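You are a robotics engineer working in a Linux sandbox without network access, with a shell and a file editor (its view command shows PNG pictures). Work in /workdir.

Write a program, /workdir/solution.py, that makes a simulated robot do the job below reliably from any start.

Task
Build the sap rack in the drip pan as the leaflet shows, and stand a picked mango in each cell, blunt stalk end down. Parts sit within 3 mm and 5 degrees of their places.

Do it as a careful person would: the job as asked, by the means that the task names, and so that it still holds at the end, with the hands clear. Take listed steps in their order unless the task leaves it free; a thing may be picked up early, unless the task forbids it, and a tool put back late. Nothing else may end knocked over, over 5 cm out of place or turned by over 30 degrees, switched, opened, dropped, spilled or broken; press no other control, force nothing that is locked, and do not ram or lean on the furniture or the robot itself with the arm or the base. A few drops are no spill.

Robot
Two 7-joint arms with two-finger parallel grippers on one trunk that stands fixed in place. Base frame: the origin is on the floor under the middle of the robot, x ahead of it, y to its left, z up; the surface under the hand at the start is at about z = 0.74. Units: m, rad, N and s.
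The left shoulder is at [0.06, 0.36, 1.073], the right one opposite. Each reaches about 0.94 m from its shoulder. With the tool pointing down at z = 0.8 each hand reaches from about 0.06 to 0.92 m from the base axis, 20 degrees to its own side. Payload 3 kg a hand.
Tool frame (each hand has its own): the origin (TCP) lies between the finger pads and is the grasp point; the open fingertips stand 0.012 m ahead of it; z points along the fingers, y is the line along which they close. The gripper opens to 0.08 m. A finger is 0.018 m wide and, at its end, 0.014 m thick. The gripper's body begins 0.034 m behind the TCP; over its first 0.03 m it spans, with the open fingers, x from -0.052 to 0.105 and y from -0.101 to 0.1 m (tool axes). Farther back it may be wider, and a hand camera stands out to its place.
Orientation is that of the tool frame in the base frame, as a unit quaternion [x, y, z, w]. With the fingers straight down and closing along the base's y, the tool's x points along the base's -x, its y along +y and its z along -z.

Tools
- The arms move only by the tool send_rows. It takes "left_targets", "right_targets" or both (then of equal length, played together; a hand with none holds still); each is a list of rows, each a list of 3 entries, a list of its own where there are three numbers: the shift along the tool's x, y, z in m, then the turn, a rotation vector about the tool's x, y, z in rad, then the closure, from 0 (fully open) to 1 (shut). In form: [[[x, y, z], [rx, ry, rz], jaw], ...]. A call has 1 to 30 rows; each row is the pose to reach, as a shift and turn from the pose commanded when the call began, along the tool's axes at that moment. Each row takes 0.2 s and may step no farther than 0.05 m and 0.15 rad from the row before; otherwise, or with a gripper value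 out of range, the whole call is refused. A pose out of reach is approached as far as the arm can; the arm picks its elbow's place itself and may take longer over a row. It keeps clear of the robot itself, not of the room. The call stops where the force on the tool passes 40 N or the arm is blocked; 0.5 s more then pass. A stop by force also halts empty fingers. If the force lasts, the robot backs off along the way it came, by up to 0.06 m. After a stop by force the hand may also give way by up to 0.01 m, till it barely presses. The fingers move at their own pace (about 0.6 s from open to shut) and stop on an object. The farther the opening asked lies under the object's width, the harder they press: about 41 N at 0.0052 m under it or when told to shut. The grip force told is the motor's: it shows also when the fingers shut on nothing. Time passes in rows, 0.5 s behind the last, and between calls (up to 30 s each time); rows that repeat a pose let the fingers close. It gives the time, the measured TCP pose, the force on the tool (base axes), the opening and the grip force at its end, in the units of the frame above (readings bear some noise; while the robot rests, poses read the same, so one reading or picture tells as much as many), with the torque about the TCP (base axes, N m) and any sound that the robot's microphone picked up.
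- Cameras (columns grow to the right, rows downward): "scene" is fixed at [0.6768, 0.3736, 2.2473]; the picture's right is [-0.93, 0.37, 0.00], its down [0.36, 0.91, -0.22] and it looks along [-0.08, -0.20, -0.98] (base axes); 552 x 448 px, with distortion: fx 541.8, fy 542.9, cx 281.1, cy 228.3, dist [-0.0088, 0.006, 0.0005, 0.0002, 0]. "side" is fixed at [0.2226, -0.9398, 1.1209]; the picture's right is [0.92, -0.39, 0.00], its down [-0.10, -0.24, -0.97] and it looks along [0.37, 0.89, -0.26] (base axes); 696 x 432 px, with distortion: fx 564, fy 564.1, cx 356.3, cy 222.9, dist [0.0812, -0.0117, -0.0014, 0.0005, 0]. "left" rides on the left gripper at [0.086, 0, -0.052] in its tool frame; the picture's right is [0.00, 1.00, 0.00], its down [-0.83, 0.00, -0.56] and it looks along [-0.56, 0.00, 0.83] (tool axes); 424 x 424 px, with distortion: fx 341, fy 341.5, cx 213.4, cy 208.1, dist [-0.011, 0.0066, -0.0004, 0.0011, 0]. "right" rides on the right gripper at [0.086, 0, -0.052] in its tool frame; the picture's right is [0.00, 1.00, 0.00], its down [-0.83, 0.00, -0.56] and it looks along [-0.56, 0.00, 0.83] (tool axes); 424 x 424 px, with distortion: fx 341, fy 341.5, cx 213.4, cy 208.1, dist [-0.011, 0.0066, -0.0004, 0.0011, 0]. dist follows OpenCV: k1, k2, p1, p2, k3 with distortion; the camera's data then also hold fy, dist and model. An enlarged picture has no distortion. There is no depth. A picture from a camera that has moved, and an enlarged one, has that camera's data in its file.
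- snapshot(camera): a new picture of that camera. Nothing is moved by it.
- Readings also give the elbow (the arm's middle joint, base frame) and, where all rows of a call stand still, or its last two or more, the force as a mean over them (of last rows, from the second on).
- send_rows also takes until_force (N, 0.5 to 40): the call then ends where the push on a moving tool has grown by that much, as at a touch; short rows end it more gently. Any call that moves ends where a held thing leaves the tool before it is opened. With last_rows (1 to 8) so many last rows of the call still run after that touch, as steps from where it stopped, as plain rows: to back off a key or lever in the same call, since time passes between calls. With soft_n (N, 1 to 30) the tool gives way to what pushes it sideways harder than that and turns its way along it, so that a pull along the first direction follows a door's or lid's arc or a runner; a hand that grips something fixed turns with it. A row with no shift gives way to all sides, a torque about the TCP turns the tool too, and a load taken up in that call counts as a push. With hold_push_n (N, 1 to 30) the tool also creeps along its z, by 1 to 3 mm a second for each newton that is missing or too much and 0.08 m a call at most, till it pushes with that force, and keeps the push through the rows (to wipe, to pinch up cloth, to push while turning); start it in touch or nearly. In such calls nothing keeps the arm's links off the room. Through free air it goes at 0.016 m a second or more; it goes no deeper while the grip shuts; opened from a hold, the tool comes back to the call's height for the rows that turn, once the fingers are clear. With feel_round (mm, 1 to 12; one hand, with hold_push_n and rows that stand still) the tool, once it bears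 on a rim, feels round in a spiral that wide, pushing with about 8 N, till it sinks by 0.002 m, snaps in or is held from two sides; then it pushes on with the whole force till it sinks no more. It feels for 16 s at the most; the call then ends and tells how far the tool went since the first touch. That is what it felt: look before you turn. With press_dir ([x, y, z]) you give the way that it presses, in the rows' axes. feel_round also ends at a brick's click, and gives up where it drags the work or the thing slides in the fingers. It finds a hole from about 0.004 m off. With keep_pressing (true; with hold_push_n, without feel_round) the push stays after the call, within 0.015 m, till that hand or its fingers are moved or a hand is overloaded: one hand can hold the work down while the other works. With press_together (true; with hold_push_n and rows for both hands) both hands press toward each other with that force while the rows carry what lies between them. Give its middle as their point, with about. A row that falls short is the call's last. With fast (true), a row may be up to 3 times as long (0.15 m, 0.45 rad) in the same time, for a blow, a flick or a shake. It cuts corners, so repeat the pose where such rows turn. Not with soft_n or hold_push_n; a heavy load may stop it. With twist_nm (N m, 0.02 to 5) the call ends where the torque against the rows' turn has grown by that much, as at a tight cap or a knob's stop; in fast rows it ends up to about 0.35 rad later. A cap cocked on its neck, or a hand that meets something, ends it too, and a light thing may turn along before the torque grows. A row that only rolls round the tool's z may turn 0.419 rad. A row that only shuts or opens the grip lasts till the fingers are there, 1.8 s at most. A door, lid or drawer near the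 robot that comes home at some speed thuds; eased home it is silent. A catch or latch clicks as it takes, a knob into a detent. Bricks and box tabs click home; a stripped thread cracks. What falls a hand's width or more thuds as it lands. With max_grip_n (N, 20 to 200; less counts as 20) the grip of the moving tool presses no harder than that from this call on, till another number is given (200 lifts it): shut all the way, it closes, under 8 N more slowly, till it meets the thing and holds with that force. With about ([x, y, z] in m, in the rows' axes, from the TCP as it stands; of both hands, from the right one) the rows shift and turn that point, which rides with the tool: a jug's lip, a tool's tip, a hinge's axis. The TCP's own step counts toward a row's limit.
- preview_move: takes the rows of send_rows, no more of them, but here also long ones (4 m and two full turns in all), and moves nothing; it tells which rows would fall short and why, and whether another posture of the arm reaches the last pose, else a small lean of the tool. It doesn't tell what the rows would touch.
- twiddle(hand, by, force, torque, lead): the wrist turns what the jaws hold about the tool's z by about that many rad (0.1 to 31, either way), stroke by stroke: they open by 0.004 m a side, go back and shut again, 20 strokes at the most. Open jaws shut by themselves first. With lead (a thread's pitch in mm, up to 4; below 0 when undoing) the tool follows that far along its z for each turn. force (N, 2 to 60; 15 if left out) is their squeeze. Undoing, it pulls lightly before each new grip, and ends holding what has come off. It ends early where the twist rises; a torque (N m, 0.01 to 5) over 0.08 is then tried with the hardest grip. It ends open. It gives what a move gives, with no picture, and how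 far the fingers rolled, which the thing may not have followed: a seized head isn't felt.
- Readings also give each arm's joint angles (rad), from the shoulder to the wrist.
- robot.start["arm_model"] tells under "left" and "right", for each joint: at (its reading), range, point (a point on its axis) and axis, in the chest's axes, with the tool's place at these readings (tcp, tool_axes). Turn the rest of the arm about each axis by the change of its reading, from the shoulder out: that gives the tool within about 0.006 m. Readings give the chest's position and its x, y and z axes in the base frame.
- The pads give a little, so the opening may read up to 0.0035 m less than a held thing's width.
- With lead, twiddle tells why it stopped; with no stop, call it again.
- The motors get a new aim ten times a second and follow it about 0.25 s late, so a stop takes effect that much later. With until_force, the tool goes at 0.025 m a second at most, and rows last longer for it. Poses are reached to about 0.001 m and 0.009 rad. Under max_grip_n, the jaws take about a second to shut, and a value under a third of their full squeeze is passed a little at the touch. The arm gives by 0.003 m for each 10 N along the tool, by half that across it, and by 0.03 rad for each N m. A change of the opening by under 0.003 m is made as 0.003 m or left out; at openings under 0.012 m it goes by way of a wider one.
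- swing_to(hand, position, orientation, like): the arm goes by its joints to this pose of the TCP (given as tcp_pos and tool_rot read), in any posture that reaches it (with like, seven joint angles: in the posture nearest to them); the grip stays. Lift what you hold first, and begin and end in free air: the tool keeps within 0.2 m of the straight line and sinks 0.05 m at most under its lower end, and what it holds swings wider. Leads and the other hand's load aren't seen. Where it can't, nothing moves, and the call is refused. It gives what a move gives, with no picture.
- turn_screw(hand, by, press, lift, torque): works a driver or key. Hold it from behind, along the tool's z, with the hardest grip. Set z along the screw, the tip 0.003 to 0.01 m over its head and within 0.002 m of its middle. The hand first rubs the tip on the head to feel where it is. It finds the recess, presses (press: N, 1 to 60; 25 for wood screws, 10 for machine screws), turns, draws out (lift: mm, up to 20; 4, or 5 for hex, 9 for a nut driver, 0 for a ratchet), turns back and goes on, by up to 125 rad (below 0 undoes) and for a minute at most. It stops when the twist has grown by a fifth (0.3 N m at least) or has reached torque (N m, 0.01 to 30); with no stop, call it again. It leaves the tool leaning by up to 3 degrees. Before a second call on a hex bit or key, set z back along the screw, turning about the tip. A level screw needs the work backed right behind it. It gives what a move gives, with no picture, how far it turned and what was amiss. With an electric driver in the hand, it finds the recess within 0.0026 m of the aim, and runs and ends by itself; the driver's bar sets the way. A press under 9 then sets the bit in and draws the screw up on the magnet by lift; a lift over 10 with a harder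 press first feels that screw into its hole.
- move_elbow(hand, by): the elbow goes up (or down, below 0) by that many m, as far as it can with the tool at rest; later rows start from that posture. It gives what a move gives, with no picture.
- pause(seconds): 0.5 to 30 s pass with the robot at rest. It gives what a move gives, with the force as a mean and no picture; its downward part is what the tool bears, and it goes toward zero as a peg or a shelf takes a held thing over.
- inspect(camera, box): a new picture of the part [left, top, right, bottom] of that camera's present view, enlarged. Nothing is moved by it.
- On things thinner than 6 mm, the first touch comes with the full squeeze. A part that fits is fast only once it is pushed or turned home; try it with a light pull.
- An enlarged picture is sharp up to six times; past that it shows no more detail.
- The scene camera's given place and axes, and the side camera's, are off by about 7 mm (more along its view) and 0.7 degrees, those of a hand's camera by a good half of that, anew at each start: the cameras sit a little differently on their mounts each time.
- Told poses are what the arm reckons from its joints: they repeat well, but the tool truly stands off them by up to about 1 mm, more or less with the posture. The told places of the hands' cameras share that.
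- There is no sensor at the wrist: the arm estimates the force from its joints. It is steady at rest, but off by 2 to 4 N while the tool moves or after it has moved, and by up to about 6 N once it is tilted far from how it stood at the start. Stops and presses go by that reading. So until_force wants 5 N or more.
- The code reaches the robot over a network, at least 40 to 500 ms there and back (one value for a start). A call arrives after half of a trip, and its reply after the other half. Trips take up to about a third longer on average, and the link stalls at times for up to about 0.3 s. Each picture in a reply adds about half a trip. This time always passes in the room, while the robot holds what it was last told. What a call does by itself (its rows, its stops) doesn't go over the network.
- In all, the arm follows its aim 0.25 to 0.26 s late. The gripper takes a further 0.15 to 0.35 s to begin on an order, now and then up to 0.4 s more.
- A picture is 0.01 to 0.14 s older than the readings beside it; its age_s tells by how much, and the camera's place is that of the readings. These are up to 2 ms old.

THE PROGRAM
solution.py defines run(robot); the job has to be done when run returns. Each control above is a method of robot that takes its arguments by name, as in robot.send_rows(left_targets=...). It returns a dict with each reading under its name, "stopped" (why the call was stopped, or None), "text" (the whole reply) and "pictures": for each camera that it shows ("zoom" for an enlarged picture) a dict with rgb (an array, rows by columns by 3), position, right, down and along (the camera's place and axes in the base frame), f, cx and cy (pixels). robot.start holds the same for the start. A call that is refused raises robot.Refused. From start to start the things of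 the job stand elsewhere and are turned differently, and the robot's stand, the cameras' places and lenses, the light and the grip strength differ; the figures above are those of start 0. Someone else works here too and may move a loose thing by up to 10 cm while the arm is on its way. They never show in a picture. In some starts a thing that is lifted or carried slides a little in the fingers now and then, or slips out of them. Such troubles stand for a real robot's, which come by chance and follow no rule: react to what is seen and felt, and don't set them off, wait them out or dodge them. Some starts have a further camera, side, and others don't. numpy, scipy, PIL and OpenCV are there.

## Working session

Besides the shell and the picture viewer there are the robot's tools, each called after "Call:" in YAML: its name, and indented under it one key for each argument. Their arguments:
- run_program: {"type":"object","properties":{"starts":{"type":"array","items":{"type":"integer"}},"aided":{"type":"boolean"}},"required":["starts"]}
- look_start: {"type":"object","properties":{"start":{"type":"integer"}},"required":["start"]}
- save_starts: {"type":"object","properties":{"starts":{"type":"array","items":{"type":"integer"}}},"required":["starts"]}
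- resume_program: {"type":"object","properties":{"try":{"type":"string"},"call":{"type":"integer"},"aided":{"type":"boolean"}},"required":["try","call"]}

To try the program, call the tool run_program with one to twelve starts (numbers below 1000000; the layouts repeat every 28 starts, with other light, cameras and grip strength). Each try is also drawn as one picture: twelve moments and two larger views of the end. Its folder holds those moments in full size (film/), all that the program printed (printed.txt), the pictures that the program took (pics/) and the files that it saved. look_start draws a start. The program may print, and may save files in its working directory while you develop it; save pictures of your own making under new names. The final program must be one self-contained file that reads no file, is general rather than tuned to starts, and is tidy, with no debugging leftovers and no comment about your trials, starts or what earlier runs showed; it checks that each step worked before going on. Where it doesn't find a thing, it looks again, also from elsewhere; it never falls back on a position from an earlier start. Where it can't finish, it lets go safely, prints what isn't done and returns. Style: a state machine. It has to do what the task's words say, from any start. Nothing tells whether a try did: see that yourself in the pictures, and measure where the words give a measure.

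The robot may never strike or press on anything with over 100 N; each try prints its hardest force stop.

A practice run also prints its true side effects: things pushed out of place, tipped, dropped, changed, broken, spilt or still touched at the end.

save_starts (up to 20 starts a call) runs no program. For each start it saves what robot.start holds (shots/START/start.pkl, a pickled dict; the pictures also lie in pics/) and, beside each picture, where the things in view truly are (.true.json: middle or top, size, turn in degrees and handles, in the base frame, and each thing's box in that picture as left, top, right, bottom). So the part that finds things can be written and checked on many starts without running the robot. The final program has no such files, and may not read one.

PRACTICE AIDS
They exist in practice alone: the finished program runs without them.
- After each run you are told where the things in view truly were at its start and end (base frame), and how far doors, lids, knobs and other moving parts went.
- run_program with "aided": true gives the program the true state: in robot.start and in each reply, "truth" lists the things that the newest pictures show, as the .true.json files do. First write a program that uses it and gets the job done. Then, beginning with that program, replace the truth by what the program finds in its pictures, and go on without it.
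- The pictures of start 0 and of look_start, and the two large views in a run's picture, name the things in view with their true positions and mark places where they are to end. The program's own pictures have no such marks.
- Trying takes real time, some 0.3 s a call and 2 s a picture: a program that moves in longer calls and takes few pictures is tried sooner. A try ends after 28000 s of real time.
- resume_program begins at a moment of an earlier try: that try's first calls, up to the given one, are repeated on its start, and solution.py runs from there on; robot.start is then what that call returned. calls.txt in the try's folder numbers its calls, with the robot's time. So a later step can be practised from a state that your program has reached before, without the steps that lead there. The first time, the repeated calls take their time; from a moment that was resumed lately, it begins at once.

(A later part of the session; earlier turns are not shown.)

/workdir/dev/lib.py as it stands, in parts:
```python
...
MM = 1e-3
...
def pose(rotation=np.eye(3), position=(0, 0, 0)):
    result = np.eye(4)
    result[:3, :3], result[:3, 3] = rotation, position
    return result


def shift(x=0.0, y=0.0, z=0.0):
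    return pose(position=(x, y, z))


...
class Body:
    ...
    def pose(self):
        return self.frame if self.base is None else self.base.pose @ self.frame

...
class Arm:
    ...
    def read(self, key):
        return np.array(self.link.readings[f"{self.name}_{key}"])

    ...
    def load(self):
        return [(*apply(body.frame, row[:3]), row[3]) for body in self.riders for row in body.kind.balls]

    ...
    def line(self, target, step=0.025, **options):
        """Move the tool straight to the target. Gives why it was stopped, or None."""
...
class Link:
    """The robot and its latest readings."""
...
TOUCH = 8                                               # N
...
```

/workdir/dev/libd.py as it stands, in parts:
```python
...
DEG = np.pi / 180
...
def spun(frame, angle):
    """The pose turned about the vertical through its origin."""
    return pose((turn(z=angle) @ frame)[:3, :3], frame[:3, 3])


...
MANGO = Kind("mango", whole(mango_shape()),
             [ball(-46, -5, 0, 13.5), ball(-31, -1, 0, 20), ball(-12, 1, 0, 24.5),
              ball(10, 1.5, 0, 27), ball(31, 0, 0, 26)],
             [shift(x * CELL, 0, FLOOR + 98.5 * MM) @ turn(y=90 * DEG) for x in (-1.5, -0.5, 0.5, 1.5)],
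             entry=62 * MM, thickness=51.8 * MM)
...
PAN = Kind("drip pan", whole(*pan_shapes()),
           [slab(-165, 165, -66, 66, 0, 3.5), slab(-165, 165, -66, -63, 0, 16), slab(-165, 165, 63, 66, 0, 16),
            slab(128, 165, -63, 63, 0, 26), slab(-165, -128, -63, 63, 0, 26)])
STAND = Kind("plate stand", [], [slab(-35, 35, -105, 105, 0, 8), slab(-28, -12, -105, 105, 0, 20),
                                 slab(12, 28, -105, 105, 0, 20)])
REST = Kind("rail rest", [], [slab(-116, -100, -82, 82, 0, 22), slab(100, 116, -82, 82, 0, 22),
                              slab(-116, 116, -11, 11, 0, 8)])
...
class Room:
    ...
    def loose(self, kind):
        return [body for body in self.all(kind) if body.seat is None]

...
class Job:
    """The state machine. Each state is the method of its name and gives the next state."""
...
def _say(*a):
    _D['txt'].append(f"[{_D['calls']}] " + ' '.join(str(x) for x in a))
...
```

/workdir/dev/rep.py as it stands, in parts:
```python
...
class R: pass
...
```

```bash
cd /workdir; python3 dev/rp.py 038 | cut -c1-1800; cat /tmp/u5.txt; grep -h -B8 -A3 "stopped:" runs/038_start8[89]/debug.txt | grep -B8 -A3 "stopped:" | grep -v "as much as was asked" | grep -B6 -A3 "stopped:" | cut -c1-200
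```

```text
038_start84 manNr(0,0,un,az146) ~lay pla0r pla1r ~ins rod0l rod1l <[208] SABOTAGE bearer rod store> <[211] lies [([544, -2, 784], 11), ([608, 363, 761], 56)]> !![211] the bearer rod has slipped out of the fingers!! rod1l ~ins rai0l rai1l div0r div1r <[427] SABOTAGE cell divider goal> <[434] lies [([527, 2, 821], 0), ([452, -283, 766], 0), ([512, -65, 821], 0)]> !![434] the cell divider has slipped out of the fingers!! div2l {f273 div 0.06 -1,-0,-9,-0,3,-0} {f274 div 0.90 1,-0,-5,0,-3,0} div2l man3r(26,-15,un,az-45) <[532] SABOTAGE mango goal> <[539] lies [([695, -232, 763], 6), ([556, 105, 839], 90), ([732, -422, 763], 6), ([354, 164, 763], 6)]> !![539] the mango has slipped out of the fingers!! man2r(10,-19,un,az-15) {f403 man 0.76 1,-0,-3,1,7,-0} man2r(17,-20,un,az-15) {f406 pan 0.72 1,-3,1,0,-0,0} L2 man1l(48,-15,un,az-45) L1 man0r(38,-19,un,az-60) {f427 man 0.90 1,-0,-3,-5,1,0} man0r(39,-20,un,az-60) L5 T:t90 h121,t90 h123,t95 h124,t89 h119

038_start85 pla0r divNr pla1r rod0l <[182] SABOTAGE bearer rod store> <[185] lies [([688, 311, 761], 11), ([728, 323, 761], 9)]> !![185] the bearer rod has slipped out of the fingers!! rod0l {f177 rod 0.65 3,0,-1,-0,-0,-0} rod1l rai0l <[312] lost send_rows [769. 334. 802.] > !![312] a thing has slipped out of the fingers!! rai0l rai1l div0r div1r <[479] SABOTAGE cell divider goal> <[483] lies [([499, -456, 766], 0), ([592, -130, 821], 0), ([601, -63, 821], 0)]> !![483] the cell divider has slipped out of the fingers!! div2r man3r(5,-19,up,az180) L1 man2r(26,-15,un,az-45) {f355 man 0.87 1,0,-2,-1,4,2} L2 man1r(26,-15,un,az-45) <[650] SABOTAGE mango goal> <[657] lies [([770, -259, 763], 6), ([604, -99, 839], 93), ([609, -27, 840], 88), ([614, 38, 838], 91)]> !![657] the mango has slipped out of the fingers!! manNr(-20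,0,up,az44) ~lay man0r(26,-19,un,az-75) L6 T:t90 h123,t92 h123,t88 h121,t91 h123

038_start86 manNl(-20,0,up,az156) ~lay pla0r ~ins pla1r ~ins rod1l rod0l <[206] SABOTAGE bearer rod goal> <[211] lies [([492, 84, 784], 11), ([501, 117, 784], 11)]> !![211] the bearer rod has slipped out of the fingers!! rai0l rai1l div2r ref[336] ref[337] ref[338] div0r div1r <[412] SABOTAGE cell divider store> <[415] lies [([429, 116, 821], 0), ([465, -85, 778], 0), ([563, 84, 821], 0)]> !![415] the cell divider has slipped out of the fingers!! div1l man3r(38,-15,un,az-45) <[511] SABOTAGE mango way> ref[511] <[516] lies [([622, -168, 763], 6), ([660, 231, 763], 16), ([558, -324, 763], 6), ([416, 579, 763], 6)]> !![516] the mango has slipped out of the fingers!! man3l(10,-19,un,az-15) {f347 man 0.11 -1,-0,-2,0,4,-2} {f348 man 0.11 -1,0,-1,0,2,1} man3l(49,-21,un,az-15) L2 man2l(38,-15,un,az-45) L2 man1l(26,-15,un,az-45) L2 manNr(-20,0,un,az34) ~lay man0l(26,-15,un,az-45) L2 T:t87 h121,t90 h120,t88 h120,t83 h126

038_start87 pla0r pla1r {f104 pla 0.51 -3,-0,0,-0,2,-0} rod0l rod1l <[179] SABOTAGE bearer rod store> <[182] lies [([458, 123, 784], 11), ([534, 432, 761], 79)]> !![182] the bearer rod has slipped out of the fingers!! rod1l rai0l rai1l div0r ref[362] ref[363] ref[364] div1r <[400] SABOTAGE cell divider store> <[403] lies [([467, -158, 766], 0), ([509, 73, 821], 0), ([417, -225, 766], 0)]> !![403] the cell divider has slipped out of the fingers!! div1l div2l man3l(26,-15,un,az-45) {f305 man 0.72 1,-0,-3,-0,1,1} L3 man2l(26,-15,un,az-45) {f319 man 0.40 4,0,-3,1,7,3} {f320 man 0.74 1,0,-3,-1,1,1} {f321 man 0.75 2,1,-2,-2,-1,5} man2l(34,-20,un,az-45) L2 man1r(48,-15,un,az-45) {f337 man 0.86 1,0,-3,1,0,-0} L3 man0l(48,-15,un,az-45) <[668] SABOTAGE mango goal> <[676] lies [([362, 165, 839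], 88), ([423, 126, 840], 88), ([474, 95, 839], 82), ([536, 61, 839], 90)]> !![676] the mango has slipped out of the fingers!! T:t88 h122,t88 h121,t82 h129,t90 h119

038_start88 pla0r pla1r rod0l rod1l <[184] SABOTAGE bearer rod way> <[187] lies [([431, 1, 784], 11), ([499, 218, 761], 55)]> !![187] the bearer rod has slipped out of the fingers!! rodNr {f170 rod 0.76 -3,-0,0,-0,0,-0} rod1r {f176 rod 0.80 -3,0,-1,-0,-0,-0} rai0l rai1l div0r ~ins div1r div2r <[466] SABOTAGE cell divider way> <[469] lies [([478, -53, 821], 0), ([421, -15, 821], 0), ([315, -79, 742], 90)]> !![469] the cell divider has slipped out of the fingers!! divNl ~dra ~dra <[553] rescue left cell divider cost 5.9> divNr ~ins div2r ref[629] ref[630] ref[631] man3r(26,-15,un,az-45) {f382 man 0.37 -0,0,1,1,0,0} {f383 man 0.36 -0,-0,0,1,-0,0} L3 man2r(26,-15,un,az-45) {f392 man 0.71 1,-0,-3,0,1,1} {f396 man 0.36 0,-0,-0,2,0,-0} {f397 man 0.37 0,0,0,1,0,-0} L2 man1r(26,-15,un,az-45) {f406 man 0.76 1,0,-3,2,0,1} L3 man0r(5,-19,up,az-90) <[788] SABOTAGE mango store> <[791] lies [([713, -224, 763], 16), ([332, 49, 839], 85), ([450, -32, 840], 88), ([392, 8, 839], 87)]> !![791] the mango has slipped out of the fingers!! man0r(26,-15,un,az-45) {f469 man 0.84 2,1,-2,6,5,-1} man0r(30,-17,un,az-45) {f471 man 0.87 -0,-0,0,4,-0,0} L7 T:t94 h126,t84 h127,t83 h127,t84 h127

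038_start89 pla0r ~ins pla1l ~ins rod0l rod1l <[184] SABOTAGE bearer rod store> <[187] lies [([495, 363, 761], 11), ([456, 33, 784], 11)]> !![187] the bearer rod has slipped out of the fingers!! rod1l {f171 rod 0.76 -3,-0,-0,-0,0,-0} rai0l rai1l div0r div1r <[395] SABOTAGE cell divider way> <[398] lies [([423, -66, 753], 90), ([396, -151, 766], 0), ([385, 42, 821], 0)]> !![398] the cell divider has slipped out of the fingers!! div2l divNl ~dra ~dra divNl ~dra ~dra divNl ~dra ~dra divNl ~dra <[665] rescue left cell divider cost 1.6> div1r man0l(5,-19,up,az-90) {f562 man 0.86 3,0,-2,3,-0,-0} L1 man1r(26,-15,un,az135) <[778] SABOTAGE mango store> <[781] lies [([350, 33, 841], 90), ([701, -221, 763], 6), ([623, -317, 763], 6), ([725, 44, 763], 6)]> !![781] the mango has slipped out of the fingers!! man1r(20,-15,up,az165) ref[835] ref[836] ref[836] L2 manNr(-20,0,up,az104) ~lay man2l(26,-15,un,az135) L3 man3l(5,-19,up,az165) {f659 man 0.89 3,-0,-1,0,-0,-1} L2 T:t90 h119,t83 h127,t89 h120,t91 h120

030_start118 0:4[86,85,86,71] 364:4[87,77,78,62]
030_start47 0:4[86,71,86,74]
030_start58 0:4[88,79,71,79]
030_start61 0:4[74,86,67,77] 104:4[77,56,77,71] 141:4[86,63,73,53] 180:4[87,68,69,73] 221:4[87,76,56,61] 245:4[80,63,69,73]
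030_start66 0:4[84,92,75,82] 242:4[67,80,82,64] 399:4[74,69,81,81] 467:4[66,74,83,81] 494:4[68,82,65,82] 518:4[70,74,82,83]
030_start71 0:4[69,86,63,66]
034_start57 0:4[88,61,76,80] 139:4[88,74,58,64] 169:4[86,58,74,66] 201:4[82,56,79,85] 233:4[77,63,82,78] 263:4[88,58,85,80]
034_start59 0:4[86,80,87,87] 61:4[92,76,78,86] 306:4[79,82,90,90] 479:4[83,66,88,80]
034_start60 0:4[79,80,80,85] 63:4[82,90,75,77] 273:4[78,86,82,86] 344:4[87,86,88,83] 409:4[56,49,71,78] 514:4[74,84,78,84]
034_start63 0:4[76,85,82,82] 64:4[83,78,78,81] 344:4[86,78,68,90] 528:4[78,86,78,83]
034_start64 0:4[77,70,86,58] 88:4[76,72,81,78] 359:4[76,80,88,69] 473:4[81,83,82,68] 583:4[83,89,67,86] 617:4[73,82,82,74]
034_start65 0:4[75,56,82,64] 60:4[73,58,85,76] 92:4[81,60,80,64] 146:4[83,63,71,78] 192:4[80,57,64,61] 246:4[80,55,70,64]
036_start67 0:4[77,75,90,75] 154:4[76,64,83,68] 239:4[61,84,71,85] 271:4[66,87,76,79] 304:4[80,57,92,70] 335:4[63,89,68,86]
036_start68 0:4[82,87,88,71] 105:4[89,82,82,77] 255:4[82,81,83,79] 359:4[84,73,78,76] 430:4[79,83,81,81] 539:4[88,71,80,67]
036_start69 0:4[70,87,82,83] 221:4[67,82,87,85] 424:4[66,75,78,85] 672:3[24,15,26,45]
036_start70 0:4[70,89,79,88] 151:4[57,61,75,84] 251:4[67,90,87,69] 307:4[69,80,90,88] 352:4[54,85,66,66] 396:4[70,80,86,88]
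036_start72 0:4[73,83,68,73] 190:4[75,77,64,78] 232:4[84,62,78,68] 339:4[84,83,84,66]
036_start73 0:4[88,87,76,81] 145:4[86,85,73,76] 215:4[87,87,70,68] 248:4[85,74,85,73] 283:4[83,85,92,74] 316:4[86,88,79,65]
037_start67 0:4[77,72,90,85] 155:4[79,82,69,62] 234:4[60,89,77,82] 267:4[66,71,86,77] 374:4[76,73,90,75] 478:4[62,86,65,81]
037_start68 0:4[90,87,88,77] 152:4[89,69,74,76] 369:4[81,75,92,73]
037_start70 0:4[71,87,75,88] 152:4[64,55,82,72] 290:4[61,80,88,84] 360:4[66,68,90,91] 437:4[52,82,89,84] 468:4[77,63,88,83]
037_start72 0:4[87,70,66,71] 182:4[78,80,63,78] 231:4[84,69,69,65]
037_start73 0:4[86,78,78,75] 149:4[81,83,87,72] 219:4[87,89,65,69] 252:4[86,68,87,78] 287:4[83,82,92,76] 320:4[86,70,87,69]
037_start74 0:4[86,77,65,81] 187:4[89,75,59,63] 323:4[90,78,63,58]
[506] == approach cpu 113s real 538s
[508] left at [ 300.   580.2 1180.1] F [ 0.  -0.1  0.4] w 0.0 g 31.1
[512] fit293 cell divider share 0.97 moved [-1.33 -1.09  0.23  0.52 -0.62 -0.47] at [307.47 -95.2  742.81] 154.1
[514] fit294 cell divider share 0.90 moved [ 0.28  0.38  0.1  -0.23  0.13  0.19] at [307.26 -94.98 743.19] 154.2
[514] == drag cpu 114s real 545s
[516] left at [315.5 -79.4 757.4] F [-0.4  0.2 -0.2] w 0.0 g 31.7
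[517] stopped: stopped in row 9 (left hand): the force on the tool passed its limit at 40 N (the readings are from after the 
[518] == survey cpu 114s real 547s
[519] left at [ 315.7 -109.2  887.2] F [-0.8  0.3 -1.5] w 0.08 g 0.0
[530] right at [ 300.2 -579.7 1180.5] F [ 1.2  2.2 -0.5] w 0.08 g 0.1
--
[476] == approach cpu 111s real 533s
[477] left at [ 417.3   93.5 1015.5] F [-1.  -1.8 -0.6] w 0.0 g 29.5
[481] fit291 cell divider share 1.00 moved [ 0.09 -0.37 -0.02 -0.64 -0.19  0.24] at [414.56 -49.46 753.28] 26.8
[483] fit292 cell divider share 0.89 moved [ 0.18  0.54  0.05  0.26 -0.1  -0.01] at [414.84 -49.38 753.78] 26.7
[483] == drag cpu 111s real 537s
[485] left at [422.8 -65.7 770.8] F [-1.1 -0.9  1.6] w 0.0 g 29.4
[486] stopped: stopped in row 3 (left hand): the force on the tool passed its limit at 40 N (the readings are from after the 
[487] == survey cpu 111s real 540s
[488] left at [425.7 -67.8 900.4] F [-1.2 -1.5 -1.3] w 0.08 g 0.1
[500] right at [ 300.6 -580.2 1179.7] F [0.9 1.6 0. ] w 0.08 g 0.1
--
[523] == approach cpu 134s real 602s
[526] left at [ 300.   580.2 1180.1] F [-1.8 -1.8  0.1] w 0.0 g 18.5
[530] fit353 cell divider share 0.99 moved [-0.49 -0.11 -0.26 -0.07 -0.23  0.11] at [414.09 -53.18 753.44] 26.8
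[532] fit354 cell divider share 0.89 moved [ 0.09  0.31 -0.08  0.17 -0.09 -0.06] at [414.18 -53.04 753.73] 26.8
[532] == drag cpu 135s real 609s
[534] left at [422.5 -68.7 771.1] F [-1.4 -1.1  1. ] w 0.0 g 18.4
[535] stopped: stopped in row 4 (left hand): the force on the tool passed its limit at 40 N (the readings are from after the 
[536] == survey cpu 135s real 611s
[537] left at [425.6 -76.3 901. ] F [-0.2 -2.4 -1.1] w 0.08 g 0.1
[549] right at [ 300.3 -580.2 1180.5] F [0.7 1.4 0.4] w 0.08 g 0.0
--
[572] == approach cpu 157s real 666s
[575] left at [ 300.   580.1 1180. ] F [-1.1 -0.8 -0.2] w 0.0 g 29.7
[578] fit418 cell divider share 0.61 moved [-0.41  0.43  0.28  1.04  0.05 -0.1 ] at [415.57 -56.39 753.99] 26.7
[580] fit419 cell divider share 0.69 moved [-0.06  0.13  0.28 -0.13 -0.1   0.03] at [415.66 -56.66 754.12] 26.6
[580] == drag cpu 157s real 673s
[582] left at [424.4 -73.1 773.5] F [-1.1 -0.9 -0.6] w 0.0 g 29.5
[583] stopped: stopped in row 4 (left hand): the force on the tool passed its limit at 40 N (the readings are from after the 
[584] == survey cpu 157s real 675s
[585] left at [429.2 -78.9 903.2] F [-1.9 -0.9 -0.5] w 0.08 g 0.1
[595] right at [ 300.2 -579.4 1179.8] F [ 0.   0.1 -0.4] w 0.08 g 0.1
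```

```bash
cd /workdir; python3 - <<'E'
import pickle,numpy as np
from scipy.spatial.transform import Rotation as R
for run,cs in (('038_start88',(516,517)),('038_start89',(485,486,535,583,623,624,625))):
    st,log=pickle.load(open(f'runs/{run}/log.pkl','rb'))
    for i in cs:
        c,k,r=log[i-1]
        if 'left_targets' not in k: continue
        Rm=R.from_quat(r['left_tool_rot']).as_matrix()
        print(run,i,len(k['left_targets']),np.round(Rm@k['left_targets'][-1][0],4),Rm[:,2].round(2),r['left_tcp_pos'],r['left_force'],r['text'][r['text'].index('chest axes'):].split('\n',1)[-1][:700]); print()
E
awk -F'[][]' '$2>=610 && $2<=668' runs/038_start89/debug.txt | grep -A8 "== drag" | cut -c1-200; cat dev/s7.py; python3 dev/s7.py 038_start89:484:1,2 038_start88:515:1,2
```

```text
038_start88 516 13 [ 0.0009 -0.0002 -0.0303] [ 0.   -0.01 -1.  ] [0.3155, -0.0794, 0.7574] [-0.4, 0.2, -0.2] stopped in row 12 (left hand): the force on the tool changed by as much as was asked; the commanded pose now lies on the row's line, as far along as the tool got

038_start88 517 15 [-0.0008 -0.0599  0.0007] [ 0. -0. -1.] [0.3152, -0.1089, 0.758] [-0.4, -0.9, -0.5] stops so far: 1, the hardest at 40 N
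stopped in row 9 (left hand): the force on the tool passed its limit at 40 N (the readings are from after the stop); the commanded pose is now the measured one

038_start89 485 12 [ 0.0005  0.     -0.0297] [ 0. -0. -1.] [0.4228, -0.0657, 0.7708] [-1.1, -0.9, 1.6] stopped in row 10 (left hand): the force on the tool changed by as much as was asked; the commanded pose now lies on the row's line, as far along as the tool got

038_start89 486 15 [ 0.0519 -0.0302 -0.0003] [ 0.   -0.01 -1.  ] [0.427, -0.0676, 0.772] [-1.1, -1.8, 0.1] stops so far: 1, the hardest at 40 N
stopped in row 3 (left hand): the force on the tool passed its limit at 40 N (the readings are from after the stop); the commanded pose is now the measured one

038_start89 535 16 [ 0.0305 -0.0521 -0.0005] [-0.01  0.01 -1.  ] [0.4262, -0.0762, 0.7713] [-2.2, -1.5, -2.1] stops so far: 2, the hardest at 40 N
stopped in row 4 (left hand): the force on the tool passed its limit at 40 N (the readings are from after the stop); the commanded pose is now the measured one

038_start89 583 15 [ 0.0298 -0.0511 -0.0006] [-0.01  0.36 -0.93] [0.4293, -0.0791, 0.7737] [-1.2, -0.3, 2.9] stops so far: 3, the hardest at 40 N
stopped in row 4 (left hand): the force on the tool passed its limit at 40 N (the readings are from after the stop); the commanded pose is now the measured one

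038_start89 623 1 [ 0.0005  0.0001 -0.0001] [-0.3   0.17 -0.94] [0.4286, -0.076, 0.9001] [-2.8, -0.3, -0.4] stops so far: 3, the hardest at 40 N

038_start89 625 4 [ 0.0017 -0.0013 -0.0817] [-0.28  0.17 -0.95] [0.4285, -0.0774, 0.819] [-0.4, -1.3, 1.1] stops so far: 3, the hardest at 40 N

[626] == drag cpu 180s real 729s
[628] stopped: stopped in row 10 (left hand): the force on the tool changed by as much as was asked; the commanded pose now l
[628] left at [429.1 -77.1 772.5] F [-0.3 -1.5  0.7] w 0.0 g 29.5
[631] == survey cpu 180s real 733s
[632] left at [ 455.  -125.3  895. ] F [-0.7 -1.7 -2.4] w 0.0797 g 0.1
[642] right at [ 300.3 -580.  1179.6] F [ 0.   1.9 -0.4] w 0.08 g 0.0
[650] == take_stock cpu 181s real 743s
[650] fit485 drip pan share 0.86 moved [ 2.77 -2.86  0.34  0.05 -0.01  0.06] at [453.34  49.97 740.09] 6.2
[650] fit486 drip pan share 0.27 moved [ 1.11 -2.27  0.3   0.06 -0.02  0.24] at [445.66  49.74 740.08] 6.3
# python3 dev/s7.py run:call ... -> the last two close views (before each take_stock's choose)
import sys; sys.path.insert(0,'/workdir/dev')
from rep import *
ims=[]
for a in sys.argv[1:]:
    run,c,sel=a.split(':')
    st,log=pickle.load(open(f'runs/{run}/log.pkl','rb'))
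    ids=[i for i in range(int(c)) if log[i][0]=='inspect']
    for k in sel.split(','):
        i=ids[-int(k)]
        im=np.ascontiguousarray(next(iter(log[i][2]['pictures'].values()))['rgb'][...,::-1])
        cv2.putText(im,f"{run[9:]}:{i+1}",(4,16),0,0.55,(0,255,255),1); ims.append(cv2.resize(im,(424,424)))
while len(ims)%4: ims.append(0*ims[0])
cv2.imwrite('/tmp/a.png',np.vstack([np.hstack(ims[k:k+4]) for k in range(0,len(ims),4)]))
```

View /tmp/a.png

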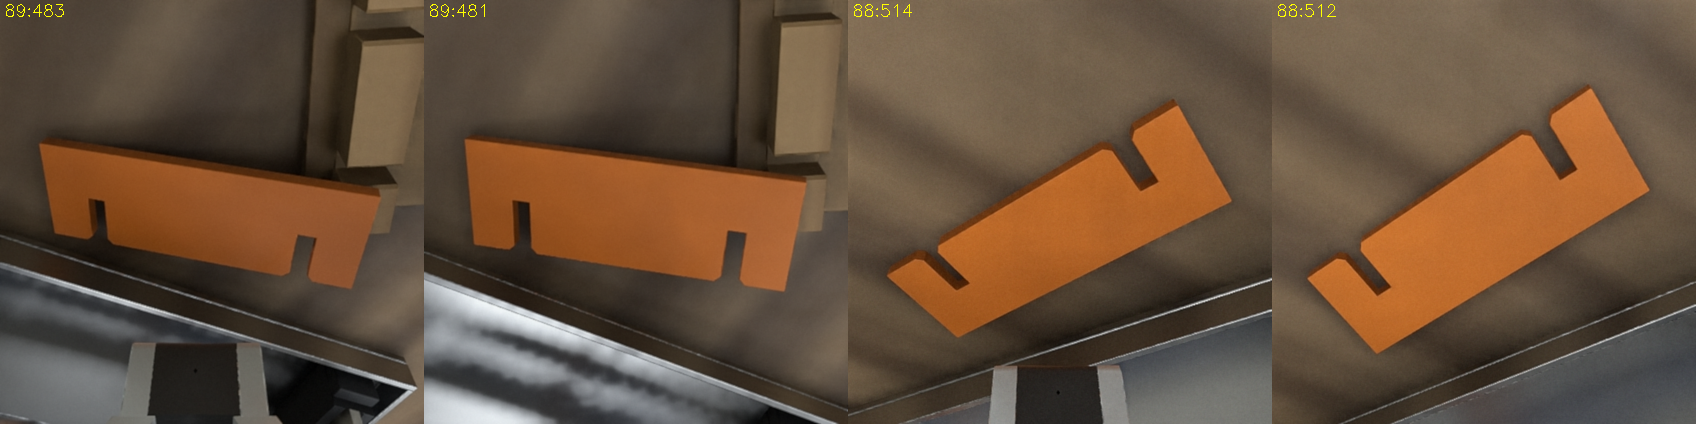

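```bash
cd /workdir; cat > dev/x4.py <<'E'


def run(robot):
    class R: pass
    st,_=__import__('pickle').load(open('/workdir/runs/038_start88/log.pkl','rb'))
    now=robot.start; robot.start={**st,**{k:v for k,v in now.items() if k!='pictures'}}
    link=Link(robot); arm=link.arms[1]; arm.closure=1.0
    def where():
        T=robot.snapshot(camera='scene').get('truth',[])
        return [(np.round(np.array(t['centre'])/MM).astype(int).tolist(),t['yaw']) for t in T if 'divider' in t['name'] and t['centre'][2]<0.76]
    home=arm.pose; print(where())
    way=np.array(WAY)
    for depth in DEPTHS:
        s=arm.line(shift(z=-0.03)@arm.pose,2.5*MM,until_force=TOUCH); p=arm.pose
        s1=arm.line(shift(z=-depth*MM)@p); f1=arm.read('force'); z1=arm.pose[2,3]
        s2=arm.line(shift(*way)@shift(z=-depth*MM)@p,4*MM,until_force=2*TOUCH); f2=arm.read('force')
        print(depth,(p[:3,3]/MM).round(1),f1,round(z1/MM,1),'->',(arm.pose[:3,3]/MM).round(1),f2,s1,s2 and s2[:70])
        arm.line(shift(z=0.02)@arm.pose); print(where()); way=-way
E
(cat dev/lib.py dev/x4.py; echo "WAY=(0,-0.06,0); DEPTHS=(1,2,3,4)") > solution.py
```

```text
(no output)
```

Call:
resume_program:
  try: "038_start88"
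  call: 515
  aided: true

```text
start 88: the program ran to its end; ended at 976 s after 21 calls; force stops 1, the hardest at 40 N; side effects: none; picture: runs/039_start88/film.png
truly, at the start (base frame, m): drip pan middle [0.422, -0.014, 0.753], turned 146.0 degrees; end plate middle [0.459, -0.385, 0.795], turned -28.0 degrees; end plate middle [0.439, -0.422, 0.795], turned -28.0 degrees; cell divider middle [0.519, -0.275, 0.766], turned -28.0 degrees; cell divider middle [0.499, -0.312, 0.766], turned -28.0 degrees; cell divider middle [0.479, -0.348, 0.766], turned -28.0 degrees; bearer rod middle [0.444, 0.32, 0.761], turned -62.0 degrees; side rail middle [0.518, 0.36, 0.766], turned -62.0 degrees; bearer rod middle [0.481, 0.34, 0.761], turned -62.0 degrees; side rail middle [0.555, 0.38, 0.766], turned -62.0 degrees; picked mango middle [0.712, -0.219, 0.763], turned -8.0 degrees; picked mango middle [0.683, -0.317, 0.763], turned -15.0 degrees; picked mango middle [0.667, -0.435, 0.763], turned 11.0 degrees; picked mango middle [0.7, -0.098, 0.763], turned -81.0 degrees; plate stand middle [0.479, -0.348, 0.75], turned -118.0 degrees; rail rest middle [0.5, 0.35, 0.751], turned -62.0 degrees
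truly, at the end (base frame, m): drip pan middle [0.421, -0.013, 0.753], turned 146.0 degrees; end plate middle [0.535, -0.091, 0.792], turned 56.0 degrees; end plate middle [0.308, 0.066, 0.792], turned 55.0 degrees; cell divider middle [0.479, -0.052, 0.821], turned 56.0 degrees; cell divider middle [0.422, -0.013, 0.821], turned 55.0 degrees; cell divider middle [0.318, -0.074, 0.742], turned 154.0 degrees; bearer rod middle [0.431, 0.001, 0.784], turned -35.0 degrees; side rail middle [0.402, -0.041, 0.821], turned -35.0 degrees; bearer rod middle [0.412, -0.026, 0.784], turned -35.0 degrees; side rail middle [0.442, 0.016, 0.821], turned 145.0 degrees; picked mango middle [0.712, -0.219, 0.763], turned -8.0 degrees; picked mango middle [0.683, -0.317, 0.763], turned -15.0 degrees; picked mango middle [0.667, -0.435, 0.763], turned 11.0 degrees; picked mango middle [0.7, -0.098, 0.763], turned -81.0 degrees; plate stand middle [0.479, -0.349, 0.75], turned -118.0 degrees
[([315, -79, 742], 154.0)]
1 [314.8 -77.9 778.5] [-1.5 -0.2  0.9] 777.4 -> [ 313.7 -137.9  778.1] [-0.1  0.8 -1.3] None None
[([315, -79, 742], 154.0)]
2 [ 314.6 -138.1  768.3] [-0.9 -0.3  0.9] 766.2 -> [315.3 -78.9 766.3] [-1.  -1.5 -0.4] None None
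[([315, -79, 742], 154.0)]
3 [315.7 -78.8 757.5] [-1.1  0.2  9.1] 757.5 -> [ 316.6 -113.8  757.7] [-1.3 -0.2 -1.6] None stopped in row 11 (left hand): the force on the tool passed its limit 
[([317, -117, 742], 154.0)]
4 [ 316.9 -114.3  757.5] [-1.6  0.3  9.8] 757.5 -> [317.2 -73.6 757.6] [-1.3 -0.5  1.1] None stopped in row 14 (left hand): the force on the tool changed by as muc
[([318, -74, 742], 154.0)]
```

```bash
cd /workdir; cat > dev/mov.py <<'E'


# ---- practice only: make the program believe that things stand elsewhere (as if they had been moved)
_M = dict(todo=None)
_choose0 = Job.choose
def _choose(self):
    room = self.room
    if _M['todo'] is None:
        st = self.arms[0].link.robot.start
        _M['rng'] = rng = np.random.default_rng(int(st['pictures']['left']['rgb'].sum()))
        _M['todo'] = {STAND: int(rng.choice([0, 1, 6, 8])), REST: int(rng.integers(2, 6)), PAN: int(rng.integers(0, 13)), MANGO: int(rng.integers(9, 13))}
    rng, done = _M['rng'], sum(b.seat is not None for b in room.bodies)
    for kind, when in list(_M['todo'].items()):
        if done == when and not any(a.riders for a in self.arms):
            del _M['todo'][kind]
            for b in room.loose(kind):
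                a, d, y = rng.uniform(0, 6.28), rng.uniform(0.01, 0.1) if kind is not MANGO else rng.uniform(0.01, 0.06), rng.uniform(-15, 15)
                b.pose = shift(d * np.cos(a), d * np.sin(a)) @ spun(b.pose, y * DEG)
                _say('NOTE MOVED', kind.name, round(d / MM), round(a / DEG), round(y))
            break
    return _choose0(self)
Job.choose = _choose
E
cat dev/libd.py dev/mov.py > solution.py
```

```text
(no output)
```

Call:
run_program:
  starts: [91,92,93,94,95,96]
  aided: true

```text
start 91: the program ran to its end; ended at 1333 s after 726 calls; force stops 0; side effects: none; picture: runs/040_start91/film.png
truly, at the start (base frame, m): drip pan middle [0.468, 0.022, 0.753], turned -153.0 degrees; end plate middle [0.468, -0.321, 0.795], turned -28.0 degrees; end plate middle [0.449, -0.358, 0.795], turned -28.0 degrees; cell divider middle [0.528, -0.211, 0.766], turned -28.0 degrees; cell divider middle [0.508, -0.248, 0.766], turned -28.0 degrees; cell divider middle [0.488, -0.284, 0.766], turned -28.0 degrees; bearer rod middle [0.445, 0.321, 0.761], turned -82.0 degrees; side rail middle [0.529, 0.333, 0.766], turned -82.0 degrees; bearer rod middle [0.487, 0.327, 0.761], turned -82.0 degrees; side rail middle [0.571, 0.339, 0.766], turned -82.0 degrees; picked mango middle [0.73, -0.141, 0.763], turned 20.0 degrees; picked mango middle [0.783, -0.28, 0.763], turned -4.0 degrees; picked mango middle [0.721, -0.377, 0.763], turned -13.0 degrees; picked mango middle [0.717, 0.092, 0.763], turned -72.0 degrees; rail rest middle [0.508, 0.33, 0.751], turned -82.0 degrees; plate stand middle [0.488, -0.284, 0.75], turned -118.0 degrees
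truly, at the end (base frame, m): drip pan middle [0.468, 0.022, 0.753], turned -153.0 degrees; end plate middle [0.345, -0.04, 0.792], turned 117.0 degrees; end plate middle [0.592, 0.084, 0.792], turned 117.0 degrees; cell divider middle [0.468, 0.023, 0.822], turned -63.0 degrees; cell divider middle [0.53, 0.054, 0.822], turned -63.0 degrees; cell divider middle [0.406, -0.008, 0.822], turned 117.0 degrees; bearer rod middle [0.475, 0.006, 0.784], turned 27.0 degrees; side rail middle [0.484, -0.008, 0.821], turned -153.0 degrees; bearer rod middle [0.46, 0.038, 0.784], turned 27.0 degrees; side rail middle [0.453, 0.053, 0.822], turned -153.0 degrees; picked mango middle [0.499, 0.047, 0.838], turned -66.0 degrees; picked mango middle [0.379, -0.024, 0.838], turned 172.0 degrees; picked mango middle [0.438, 0.017, 0.837], turned -88.0 degrees; picked mango middle [0.559, 0.074, 0.841], turned -63.0 degrees
approach: the rail rest is not where it was
insert: the drip pan is not where it was
approach: the plate stand is not where it was
approach: the mango is not where it was
The rack is built and the mangoes stand in it.

start 92: the program ran to its end; ended at 1537 s after 876 calls; force stops 0; side effects: none; picture: runs/040_start92/film.png
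truly, at the start (base frame, m): drip pan middle [0.66, 0.108, 0.753], turned -82.0 degrees; end plate middle [0.542, -0.276, 0.795], turned -32.0 degrees; end plate middle [0.52, -0.311, 0.795], turned -32.0 degrees; cell divider middle [0.609, -0.169, 0.766], turned -32.0 degrees; cell divider middle [0.587, -0.205, 0.766], turned -32.0 degrees; cell divider middle [0.565, -0.24, 0.766], turned -32.0 degrees; bearer rod middle [0.629, 0.499, 0.761], turned -108.0 degrees; side rail middle [0.709, 0.473, 0.766], turned -108.0 degrees; bearer rod middle [0.669, 0.486, 0.761], turned -108.0 degrees; side rail middle [0.749, 0.46, 0.766], turned -108.0 degrees; picked mango middle [0.795, -0.14, 0.763], turned 6.0 degrees; picked mango middle [0.766, -0.218, 0.763], turned 0.0 degrees; picked mango middle [0.854, -0.327, 0.763], turned -32.0 degrees; picked mango middle [0.83, 0.033, 0.763], turned -109.0 degrees; rail rest middle [0.689, 0.479, 0.751], turned -108.0 degrees; plate stand middle [0.565, -0.24, 0.75], turned -122.0 degrees
truly, at the end (base frame, m): drip pan middle [0.66, 0.108, 0.753], turned -82.0 degrees; end plate middle [0.641, 0.245, 0.792], turned -172.0 degrees; end plate middle [0.679, -0.029, 0.792], turned 8.0 degrees; cell divider middle [0.66, 0.109, 0.822], turned 8.0 degrees; cell divider middle [0.669, 0.04, 0.822], turned 8.0 degrees; cell divider middle [0.65, 0.177, 0.822], turned -172.0 degrees; bearer rod middle [0.677, 0.111, 0.784], turned -82.0 degrees; side rail middle [0.694, 0.113, 0.822], turned -82.0 degrees; bearer rod middle [0.643, 0.106, 0.784], turned -82.0 degrees; side rail middle [0.626, 0.104, 0.821], turned 98.0 degrees; picked mango middle [0.679, 0.005, 0.841], turned 160.0 degrees; picked mango middle [0.647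, 0.206, 0.838], turned 95.0 degrees; picked mango middle [0.67, 0.074, 0.839], turned -168.0 degrees; picked mango middle [0.656, 0.148, 0.839], turned -61.0 degrees
approach: the plate stand is not where it was
grasp: a thing has slipped out of the fingers
grasp: a thing has slipped out of the fingers
approach: the rail rest is not where it was
carry: the drip pan is not where it was
approach: the mango is not where it was
The rack is built and the mangoes stand in it.

start 93: the program ran to its end; ended at 1346 s after 717 calls; force stops 0; side effects: none; picture: runs/040_start93/film.png
truly, at the start (base frame, m): drip pan middle [0.521, 0.115, 0.753], turned 129.0 degrees; end plate middle [0.576, -0.269, 0.795], turned -1.0 degrees; end plate middle [0.575, -0.311, 0.795], turned -1.0 degrees; cell divider middle [0.578, -0.143, 0.766], turned -1.0 degrees; cell divider middle [0.578, -0.185, 0.766], turned -1.0 degrees; cell divider middle [0.577, -0.227, 0.766], turned -1.0 degrees; bearer rod middle [0.728, 0.347, 0.761], turned -85.0 degrees; side rail middle [0.812, 0.355, 0.766], turned -85.0 degrees; bearer rod middle [0.769, 0.351, 0.761], turned -85.0 degrees; side rail middle [0.854, 0.359, 0.766], turned -85.0 degrees; picked mango middle [0.852, -0.102, 0.763], turned -3.0 degrees; picked mango middle [0.819, -0.206, 0.763], turned -8.0 degrees; picked mango middle [0.829, -0.333, 0.763], turned 17.0 degrees; picked mango middle [0.859, 0.09, 0.763], turned -68.0 degrees; plate stand middle [0.577, -0.227, 0.75], turned -91.0 degrees; rail rest middle [0.791, 0.353, 0.751], turned -85.0 degrees
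truly, at the end (base frame, m): drip pan middle [0.521, 0.115, 0.753], turned 129.0 degrees; end plate middle [0.607, 0.007, 0.792], turned 39.0 degrees; end plate middle [0.434, 0.223, 0.792], turned 39.0 degrees; cell divider middle [0.521, 0.115, 0.821], turned 39.0 degrees; cell divider middle [0.477, 0.169, 0.822], turned 39.0 degrees; cell divider middle [0.564, 0.062, 0.821], turned 39.0 degrees; bearer rod middle [0.534, 0.126, 0.784], turned -51.0 degrees; side rail middle [0.494, 0.094, 0.821], turned 129.0 degrees; bearer rod middle [0.507, 0.104, 0.784], turned -51.0 degrees; side rail middle [0.548, 0.137, 0.821], turned -51.0 degrees; picked mango middle [0.591, 0.036, 0.841], turned -148.0 degrees; picked mango middle [0.545, 0.089, 0.839], turned 24.0 degrees; picked mango middle [0.501, 0.142, 0.84], turned 25.0 degrees; picked mango middle [0.46, 0.193, 0.838], turned 152.0 degrees
approach: the rail rest is not where it was
approach: the plate stand is not where it was
approach: the mango is not where it was
carry: the drip pan is not where it was
The rack is built and the mangoes stand in it.

start 94: the program ran to its end; ended at 1276 s after 801 calls; force stops 0; side effects: none; picture: runs/040_start94/film.png
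truly, at the start (base frame, m): drip pan middle [0.51, 0.015, 0.753], turned -38.0 degrees; end plate middle [0.543, -0.372, 0.795], turned 12.0 degrees; end plate middle [0.552, -0.413, 0.795], turned 12.0 degrees; cell divider middle [0.517, -0.248, 0.766], turned 12.0 degrees; cell divider middle [0.525, -0.289, 0.766], turned 12.0 degrees; cell divider middle [0.534, -0.33, 0.766], turned 12.0 degrees; bearer rod middle [0.624, 0.33, 0.761], turned -72.0 degrees; side rail middle [0.704, 0.356, 0.766], turned -72.0 degrees; bearer rod middle [0.663, 0.343, 0.761], turned -72.0 degrees; side rail middle [0.744, 0.369, 0.766], turned -72.0 degrees; picked mango middle [0.714, -0.228, 0.763], turned 16.0 degrees; picked mango middle [0.717, -0.325, 0.763], turned 1.0 degrees; picked mango middle [0.699, -0.465, 0.763], turned 23.0 degrees; picked mango middle [0.758, -0.02, 0.763], turned -52.0 degrees; plate stand middle [0.534, -0.33, 0.75], turned -78.0 degrees; rail rest middle [0.684, 0.349, 0.751], turned -72.0 degrees
truly, at the end (base frame, m): drip pan middle [0.51, 0.015, 0.753], turned -38.0 degrees; end plate middle [0.402, 0.101, 0.792], turned 52.0 degrees; end plate middle [0.618, -0.071, 0.792], turned 52.0 degrees; cell divider middle [0.456, 0.058, 0.821], turned 52.0 degrees; cell divider middle [0.51, 0.015, 0.821], turned 52.0 degrees; cell divider middle [0.564, -0.028, 0.821], turned 52.0 degrees; bearer rod middle [0.521, 0.029, 0.784], turned -38.0 degrees; side rail middle [0.489, -0.012, 0.821], turned 142.0 degrees; bearer rod middle [0.499, 0.001, 0.784], turned 142.0 degrees; side rail middle [0.532, 0.042, 0.821], turned -38.0 degrees; picked mango middle [0.595, -0.049, 0.84], turned 56.0 degrees; picked mango middle [0.538, -0.004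, 0.839], turned -26.0 degrees; picked mango middle [0.485, 0.039, 0.84], turned -56.0 degrees; picked mango middle [0.426, 0.082, 0.838], turned -47.0 degrees
approach: the rail rest is not where it was
approach: the plate stand is not where it was
carry: the drip pan is not where it was
survey: a thing has slipped out of the fingers
approach: the mango is not where it was
The rack is built and the mangoes stand in it.

start 95: the program ran to its end; ended at 1390 s after 751 calls; force stops 0; side effects: none; picture: runs/040_start95/film.png
truly, at the start (base frame, m): drip pan middle [0.467, 0.12, 0.753], turned 162.0 degrees; end plate middle [0.479, -0.209, 0.795], turned 4.0 degrees; end plate middle [0.482, -0.251, 0.795], turned 4.0 degrees; cell divider middle [0.471, -0.083, 0.766], turned 4.0 degrees; cell divider middle [0.473, -0.125, 0.766], turned 4.0 degrees; cell divider middle [0.476, -0.167, 0.766], turned 4.0 degrees; bearer rod middle [0.542, 0.478, 0.761], turned -112.0 degrees; side rail middle [0.621, 0.446, 0.766], turned -112.0 degrees; bearer rod middle [0.581, 0.462, 0.761], turned -112.0 degrees; side rail middle [0.659, 0.43, 0.766], turned -112.0 degrees; picked mango middle [0.643, -0.076, 0.763], turned 3.0 degrees; picked mango middle [0.713, -0.182, 0.763], turned 26.0 degrees; picked mango middle [0.584, -0.357, 0.763], turned -13.0 degrees; picked mango middle [0.732, 0.159, 0.763], turned -108.0 degrees; plate stand middle [0.476, -0.167, 0.75], turned -86.0 degrees; rail rest middle [0.601, 0.454, 0.751], turned -112.0 degrees
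truly, at the end (base frame, m): drip pan middle [0.467, 0.12, 0.753], turned 162.0 degrees; end plate middle [0.598, 0.077, 0.792], turned 72.0 degrees; end plate middle [0.336, 0.162, 0.792], turned -108.0 degrees; cell divider middle [0.468, 0.12, 0.821], turned 72.0 degrees; cell divider middle [0.402, 0.141, 0.821], turned 72.0 degrees; cell divider middle [0.533, 0.099, 0.821], turned 72.0 degrees; bearer rod middle [0.472, 0.137, 0.784], turned -18.0 degrees; side rail middle [0.457, 0.087, 0.821], turned -18.0 degrees; bearer rod middle [0.461, 0.103, 0.784], turned -18.0 degrees; side rail middle [0.478, 0.153, 0.821], turned 162.0 degrees; picked mango middle [0.5, 0.112, 0.84], turned 2.0 degrees; picked mango middle [0.43, 0.134, 0.839], turned -1.0 degrees; picked mango middle [0.569, 0.092, 0.842], turned -72.0 degrees; picked mango middle [0.373, 0.149, 0.838], turned 142.0 degrees
approach: the rail rest is not where it was
grasp: a thing has slipped out of the fingers
approach: the plate stand is not where it was
carry: the drip pan is not where it was
The rack is built and the mangoes stand in it.

start 96: the program ran to its end; ended at 1168 s after 754 calls; force stops 0; side effects: none; picture: runs/040_start96/film.png
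truly, at the start (base frame, m): drip pan middle [0.593, 0.043, 0.753], turned -97.0 degrees; end plate middle [0.548, -0.332, 0.795], turned 31.0 degrees; end plate middle [0.569, -0.369, 0.795], turned 31.0 degrees; cell divider middle [0.484, -0.224, 0.766], turned 31.0 degrees; cell divider middle [0.505, -0.26, 0.766], turned 31.0 degrees; cell divider middle [0.526, -0.296, 0.766], turned 31.0 degrees; bearer rod middle [0.508, 0.451, 0.761], turned -100.0 degrees; side rail middle [0.591, 0.436, 0.766], turned -100.0 degrees; bearer rod middle [0.549, 0.444, 0.761], turned -100.0 degrees; side rail middle [0.632, 0.429, 0.766], turned -100.0 degrees; picked mango middle [0.774, -0.174, 0.763], turned -6.0 degrees; picked mango middle [0.79, -0.283, 0.763], turned 2.0 degrees; picked mango middle [0.706, -0.41, 0.763], turned -8.0 degrees; picked mango middle [0.754, -0.047, 0.763], turned -67.0 degrees; plate stand middle [0.526, -0.296, 0.75], turned -59.0 degrees; rail rest middle [0.57, 0.44, 0.751], turned -100.0 degrees
truly, at the end (base frame, m): drip pan middle [0.593, 0.043, 0.753], turned -97.0 degrees; end plate middle [0.612, 0.18, 0.792], turned 172.0 degrees; end plate middle [0.574, -0.093, 0.792], turned 172.0 degrees; cell divider middle [0.593, 0.044, 0.822], turned 172.0 degrees; cell divider middle [0.584, -0.025, 0.822], turned 172.0 degrees; cell divider middle [0.602, 0.112, 0.822], turned 172.0 degrees; bearer rod middle [0.611, 0.042, 0.784], turned -98.0 degrees; side rail middle [0.559, 0.048, 0.822], turned 82.0 degrees; bearer rod middle [0.575, 0.045, 0.784], turned -98.0 degrees; side rail middle [0.627, 0.039, 0.821], turned -98.0 degrees; picked mango middle [0.58, -0.057, 0.838], turned -102.0 degrees; picked mango middle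 [0.6, 0.076, 0.84], turned -46.0 degrees; picked mango middle [0.591, 0.015, 0.838], turned -96.0 degrees; picked mango middle [0.603, 0.15, 0.841], turned -17.0 degrees
approach: the plate stand is not where it was
approach: the rail rest is not where it was
grasp: a thing has slipped out of the fingers
approach: the mango is not where it was
The rack is built and the mangoes stand in it.
```

```bash
cd /workdir; python3 dev/rp.py 040 | sed 's/{[^}]*}//g' | cut -c1-1500; grep -h "NOTE lost" runs/040*/debug.txt
```

```text
040_start91 pla0r pla1r <[132] MOVED rail rest 17 168 5> rod0l !![137] the rail rest is not where it was!! rod0r  ~ins <[200] MOVED drip pan 95 209 -2> rod1l  !![228] the drip pan is not where it was!! rod1l ~ins rai0l rai1l div0r div1r <[435] MOVED plate stand 76 8 1> div2r !![440] the plate stand is not where it was!! div2l <[509] MOVED mango 14 201 10> <[509] MOVED mango 20 14 -9> <[509] MOVED mango 20 354 5> <[509] MOVED mango 45 51 -5> man3l(26,-15,un,az135) !![514] the mango is not where it was!! man3l(20,-15,up,az90)  L6 man2r(10,-19,un,az-15)  L13 man1r(10,-19,un,az0)  L14 man0r(10,-15,un,az0) L4 T:t77 h129,t92 h122,t77 h130,t90 h122

040_start92 manNl(-2,0,un,az132) ~lay pla0r <[110] MOVED plate stand 88 263 14> pla1r !![114] the plate stand is not where it was!! pla1l <[157] lost send_rows [ 542. -277.  861.] > !![157] a thing has slipped out of the fingers!! pla1l <[214] lost send_rows [ 527. -298.  941.] > !![214] a thing has slipped out of the fingers!! <[252] rescue right end plate cost 3.0> pla1l rod0l rod1l rai0l <[434] MOVED rail rest 18 193 11> rai1l !![438] the rail rest is not where it was!! rai1l div0r div1r <[583] MOVED drip pan 20 308 3> div2l  !![610] the drip pan is not where it was!! div2l   div2l man3r(20,-19,up,az180) L2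 man2l(48,-15,un,az-45)  L3 <[745] MOVED mango 25 223 2> <[745] MOVED mango 42 85 13> manNr(0,0,up,az49) !![752] the mango is not where it was!! man1r(48,-15,un,az-45)  L3 man0r(20,-15,up,az-90) L4 T:t92 h123,t90 h122,t92 h122,t83 h126

040_start93 pla0r pla1r rod0l rod1l <[199] MOVED rail rest 40 268 2> rai0l !![203] the rail rest is not where it was!! rai0l rai1l <[310] MOVED plate stand 65 162 -12> div0r !![315] the plate stand is not where it was!! manNr(-20,-16,un,az-90) div0l div1l div2l <[466] MOVED mango 39 175 11> <[466] MOVED mango 38 186 -4> <[466] MOVED mango 22 231 -1> <[466] MOVED mango 34 98 15> man3l(38,-15,un,az-45) !![472] the mango is not where it was!! man3l(20,-19,up,az180)  L2 man2r(48,-15,un,az-45)  L3 <[586] MOVED drip pan 47 12 -3> man1r(48,-15,un,az-45)  !![613] the drip pan is not where it was!! man1r(48,-15,un,az-45)  L1 manNr(-23,0,up,az-72) man0r(10,-19,un,az-90)  L4 T:t90 h122,t89 h119,t88 h121,t88 h123

040_start94 manNl(0,0,up,az122) ~lay pla0r pla1r rod0l <[189] MOVED rail rest 91 1 -4> rod1l !![193] the rail rest is not where it was!! rod1l rai0l rai1l div0r div1r <[411] MOVED plate stand 74 179 -10> div2r !![415] the plate stand is not where it was!! div2l man3l(10,-19,un,az0) L4 <[524] MOVED drip pan 21 84 -12> man2r(26,-15,un,az-45)  !![552] the drip pan is not where it was!! <[554] lost swing_to [ 552. -280. 1173.] thud> !![554] a thing has slipped out of the fingers!! <[580] MOVED mango 16 286 -13> <[580] MOVED mango 52 144 12> <[580] MOVED mango 21 174 -11> man2r(48,-15,un,az-45) man2r(48,-15,un,az-45)  man2r(53,-20,un,az-45) L2 man1r(26,-15,un,az-45) !![643] the mango is not where it was!! manNr(-20,0,up,az39) man1r(48,-15,un,az-45)  L2 man0r(5,-19,up,az-90)   man0r(13,-25,up,az-90) L2 T:t90 h120,t87 h122,t90 h119,t91 h123

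040_start95 pla1r pla0r <[130] MOVED rail rest 58 100 7> rod0l !![136] the rail rest is not where it was!! rod0l ~ins rod1l  rai0l rai1l div0r <[331] lost send_rows [ 473. -125.  906.] > !![331] a thing has slipped out of the fingers!! div0l div1l <[444] MOVED plate stand 40 294 -2> div2l !![448] the plate stand is not where it was!! <[475] MOVED drip pan 45 26 13> div2r  !![501] the drip pan is not where it was!! div2r ref[523] ref[524] ref[524] ~ins ~ins man3l(5,-19,up,az180) L3 man2r(48,-15,un,az-45) L2 <[647] MOVED mango 24 153 -10> <[647] MOVED mango 35 21 11> man1l(26,-15,un,az-45) man1l(38,-15,un,az-45) man1l(26,-15,un,az-45)  L1 man0r(26,-19,un,az-105) L6 T:t88 h120,t84 h126,t87 h123,t92 h124

040_start96 <[41] MOVED plate stand 34 339 -9> pla0r !![46] the plate stand is not where it was!! pla0r pla1r rod0l rod1l  <[248] MOVED rail rest 56 201 15> rai0l !![252] the rail rest is not where it was!! rai0l <[324] MOVED drip pan 17 72 -9> rai1l <[340] lost send_rows [592. 436. 801.] > !![340] a thing has slipped out of the fingers!! rai1l div0l ~ins div1r div2r man3l(5,-19,up,az90) L7 man2r(26,-15,un,az-45)  L3 <[625] MOVED mango 44 182 -14> <[625] MOVED mango 36 336 7> man1r(26,-15,un,az-45) !![629] the mango is not where it was!! man1r(26,-19,un,az-30)  L3 man0r(10,-19,un,az-15) L3 T:t90 h120,t89 h119,t87 h126,t91 h123

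[157] NOTE lost send_rows [ 542. -277.  861.] 
[214] NOTE lost send_rows [ 527. -298.  941.] 
[554] NOTE lost swing_to [ 552. -280. 1173.] thud
[331] NOTE lost send_rows [ 473. -125.  906.] 
[340] NOTE lost send_rows [592. 436. 801.] 
```

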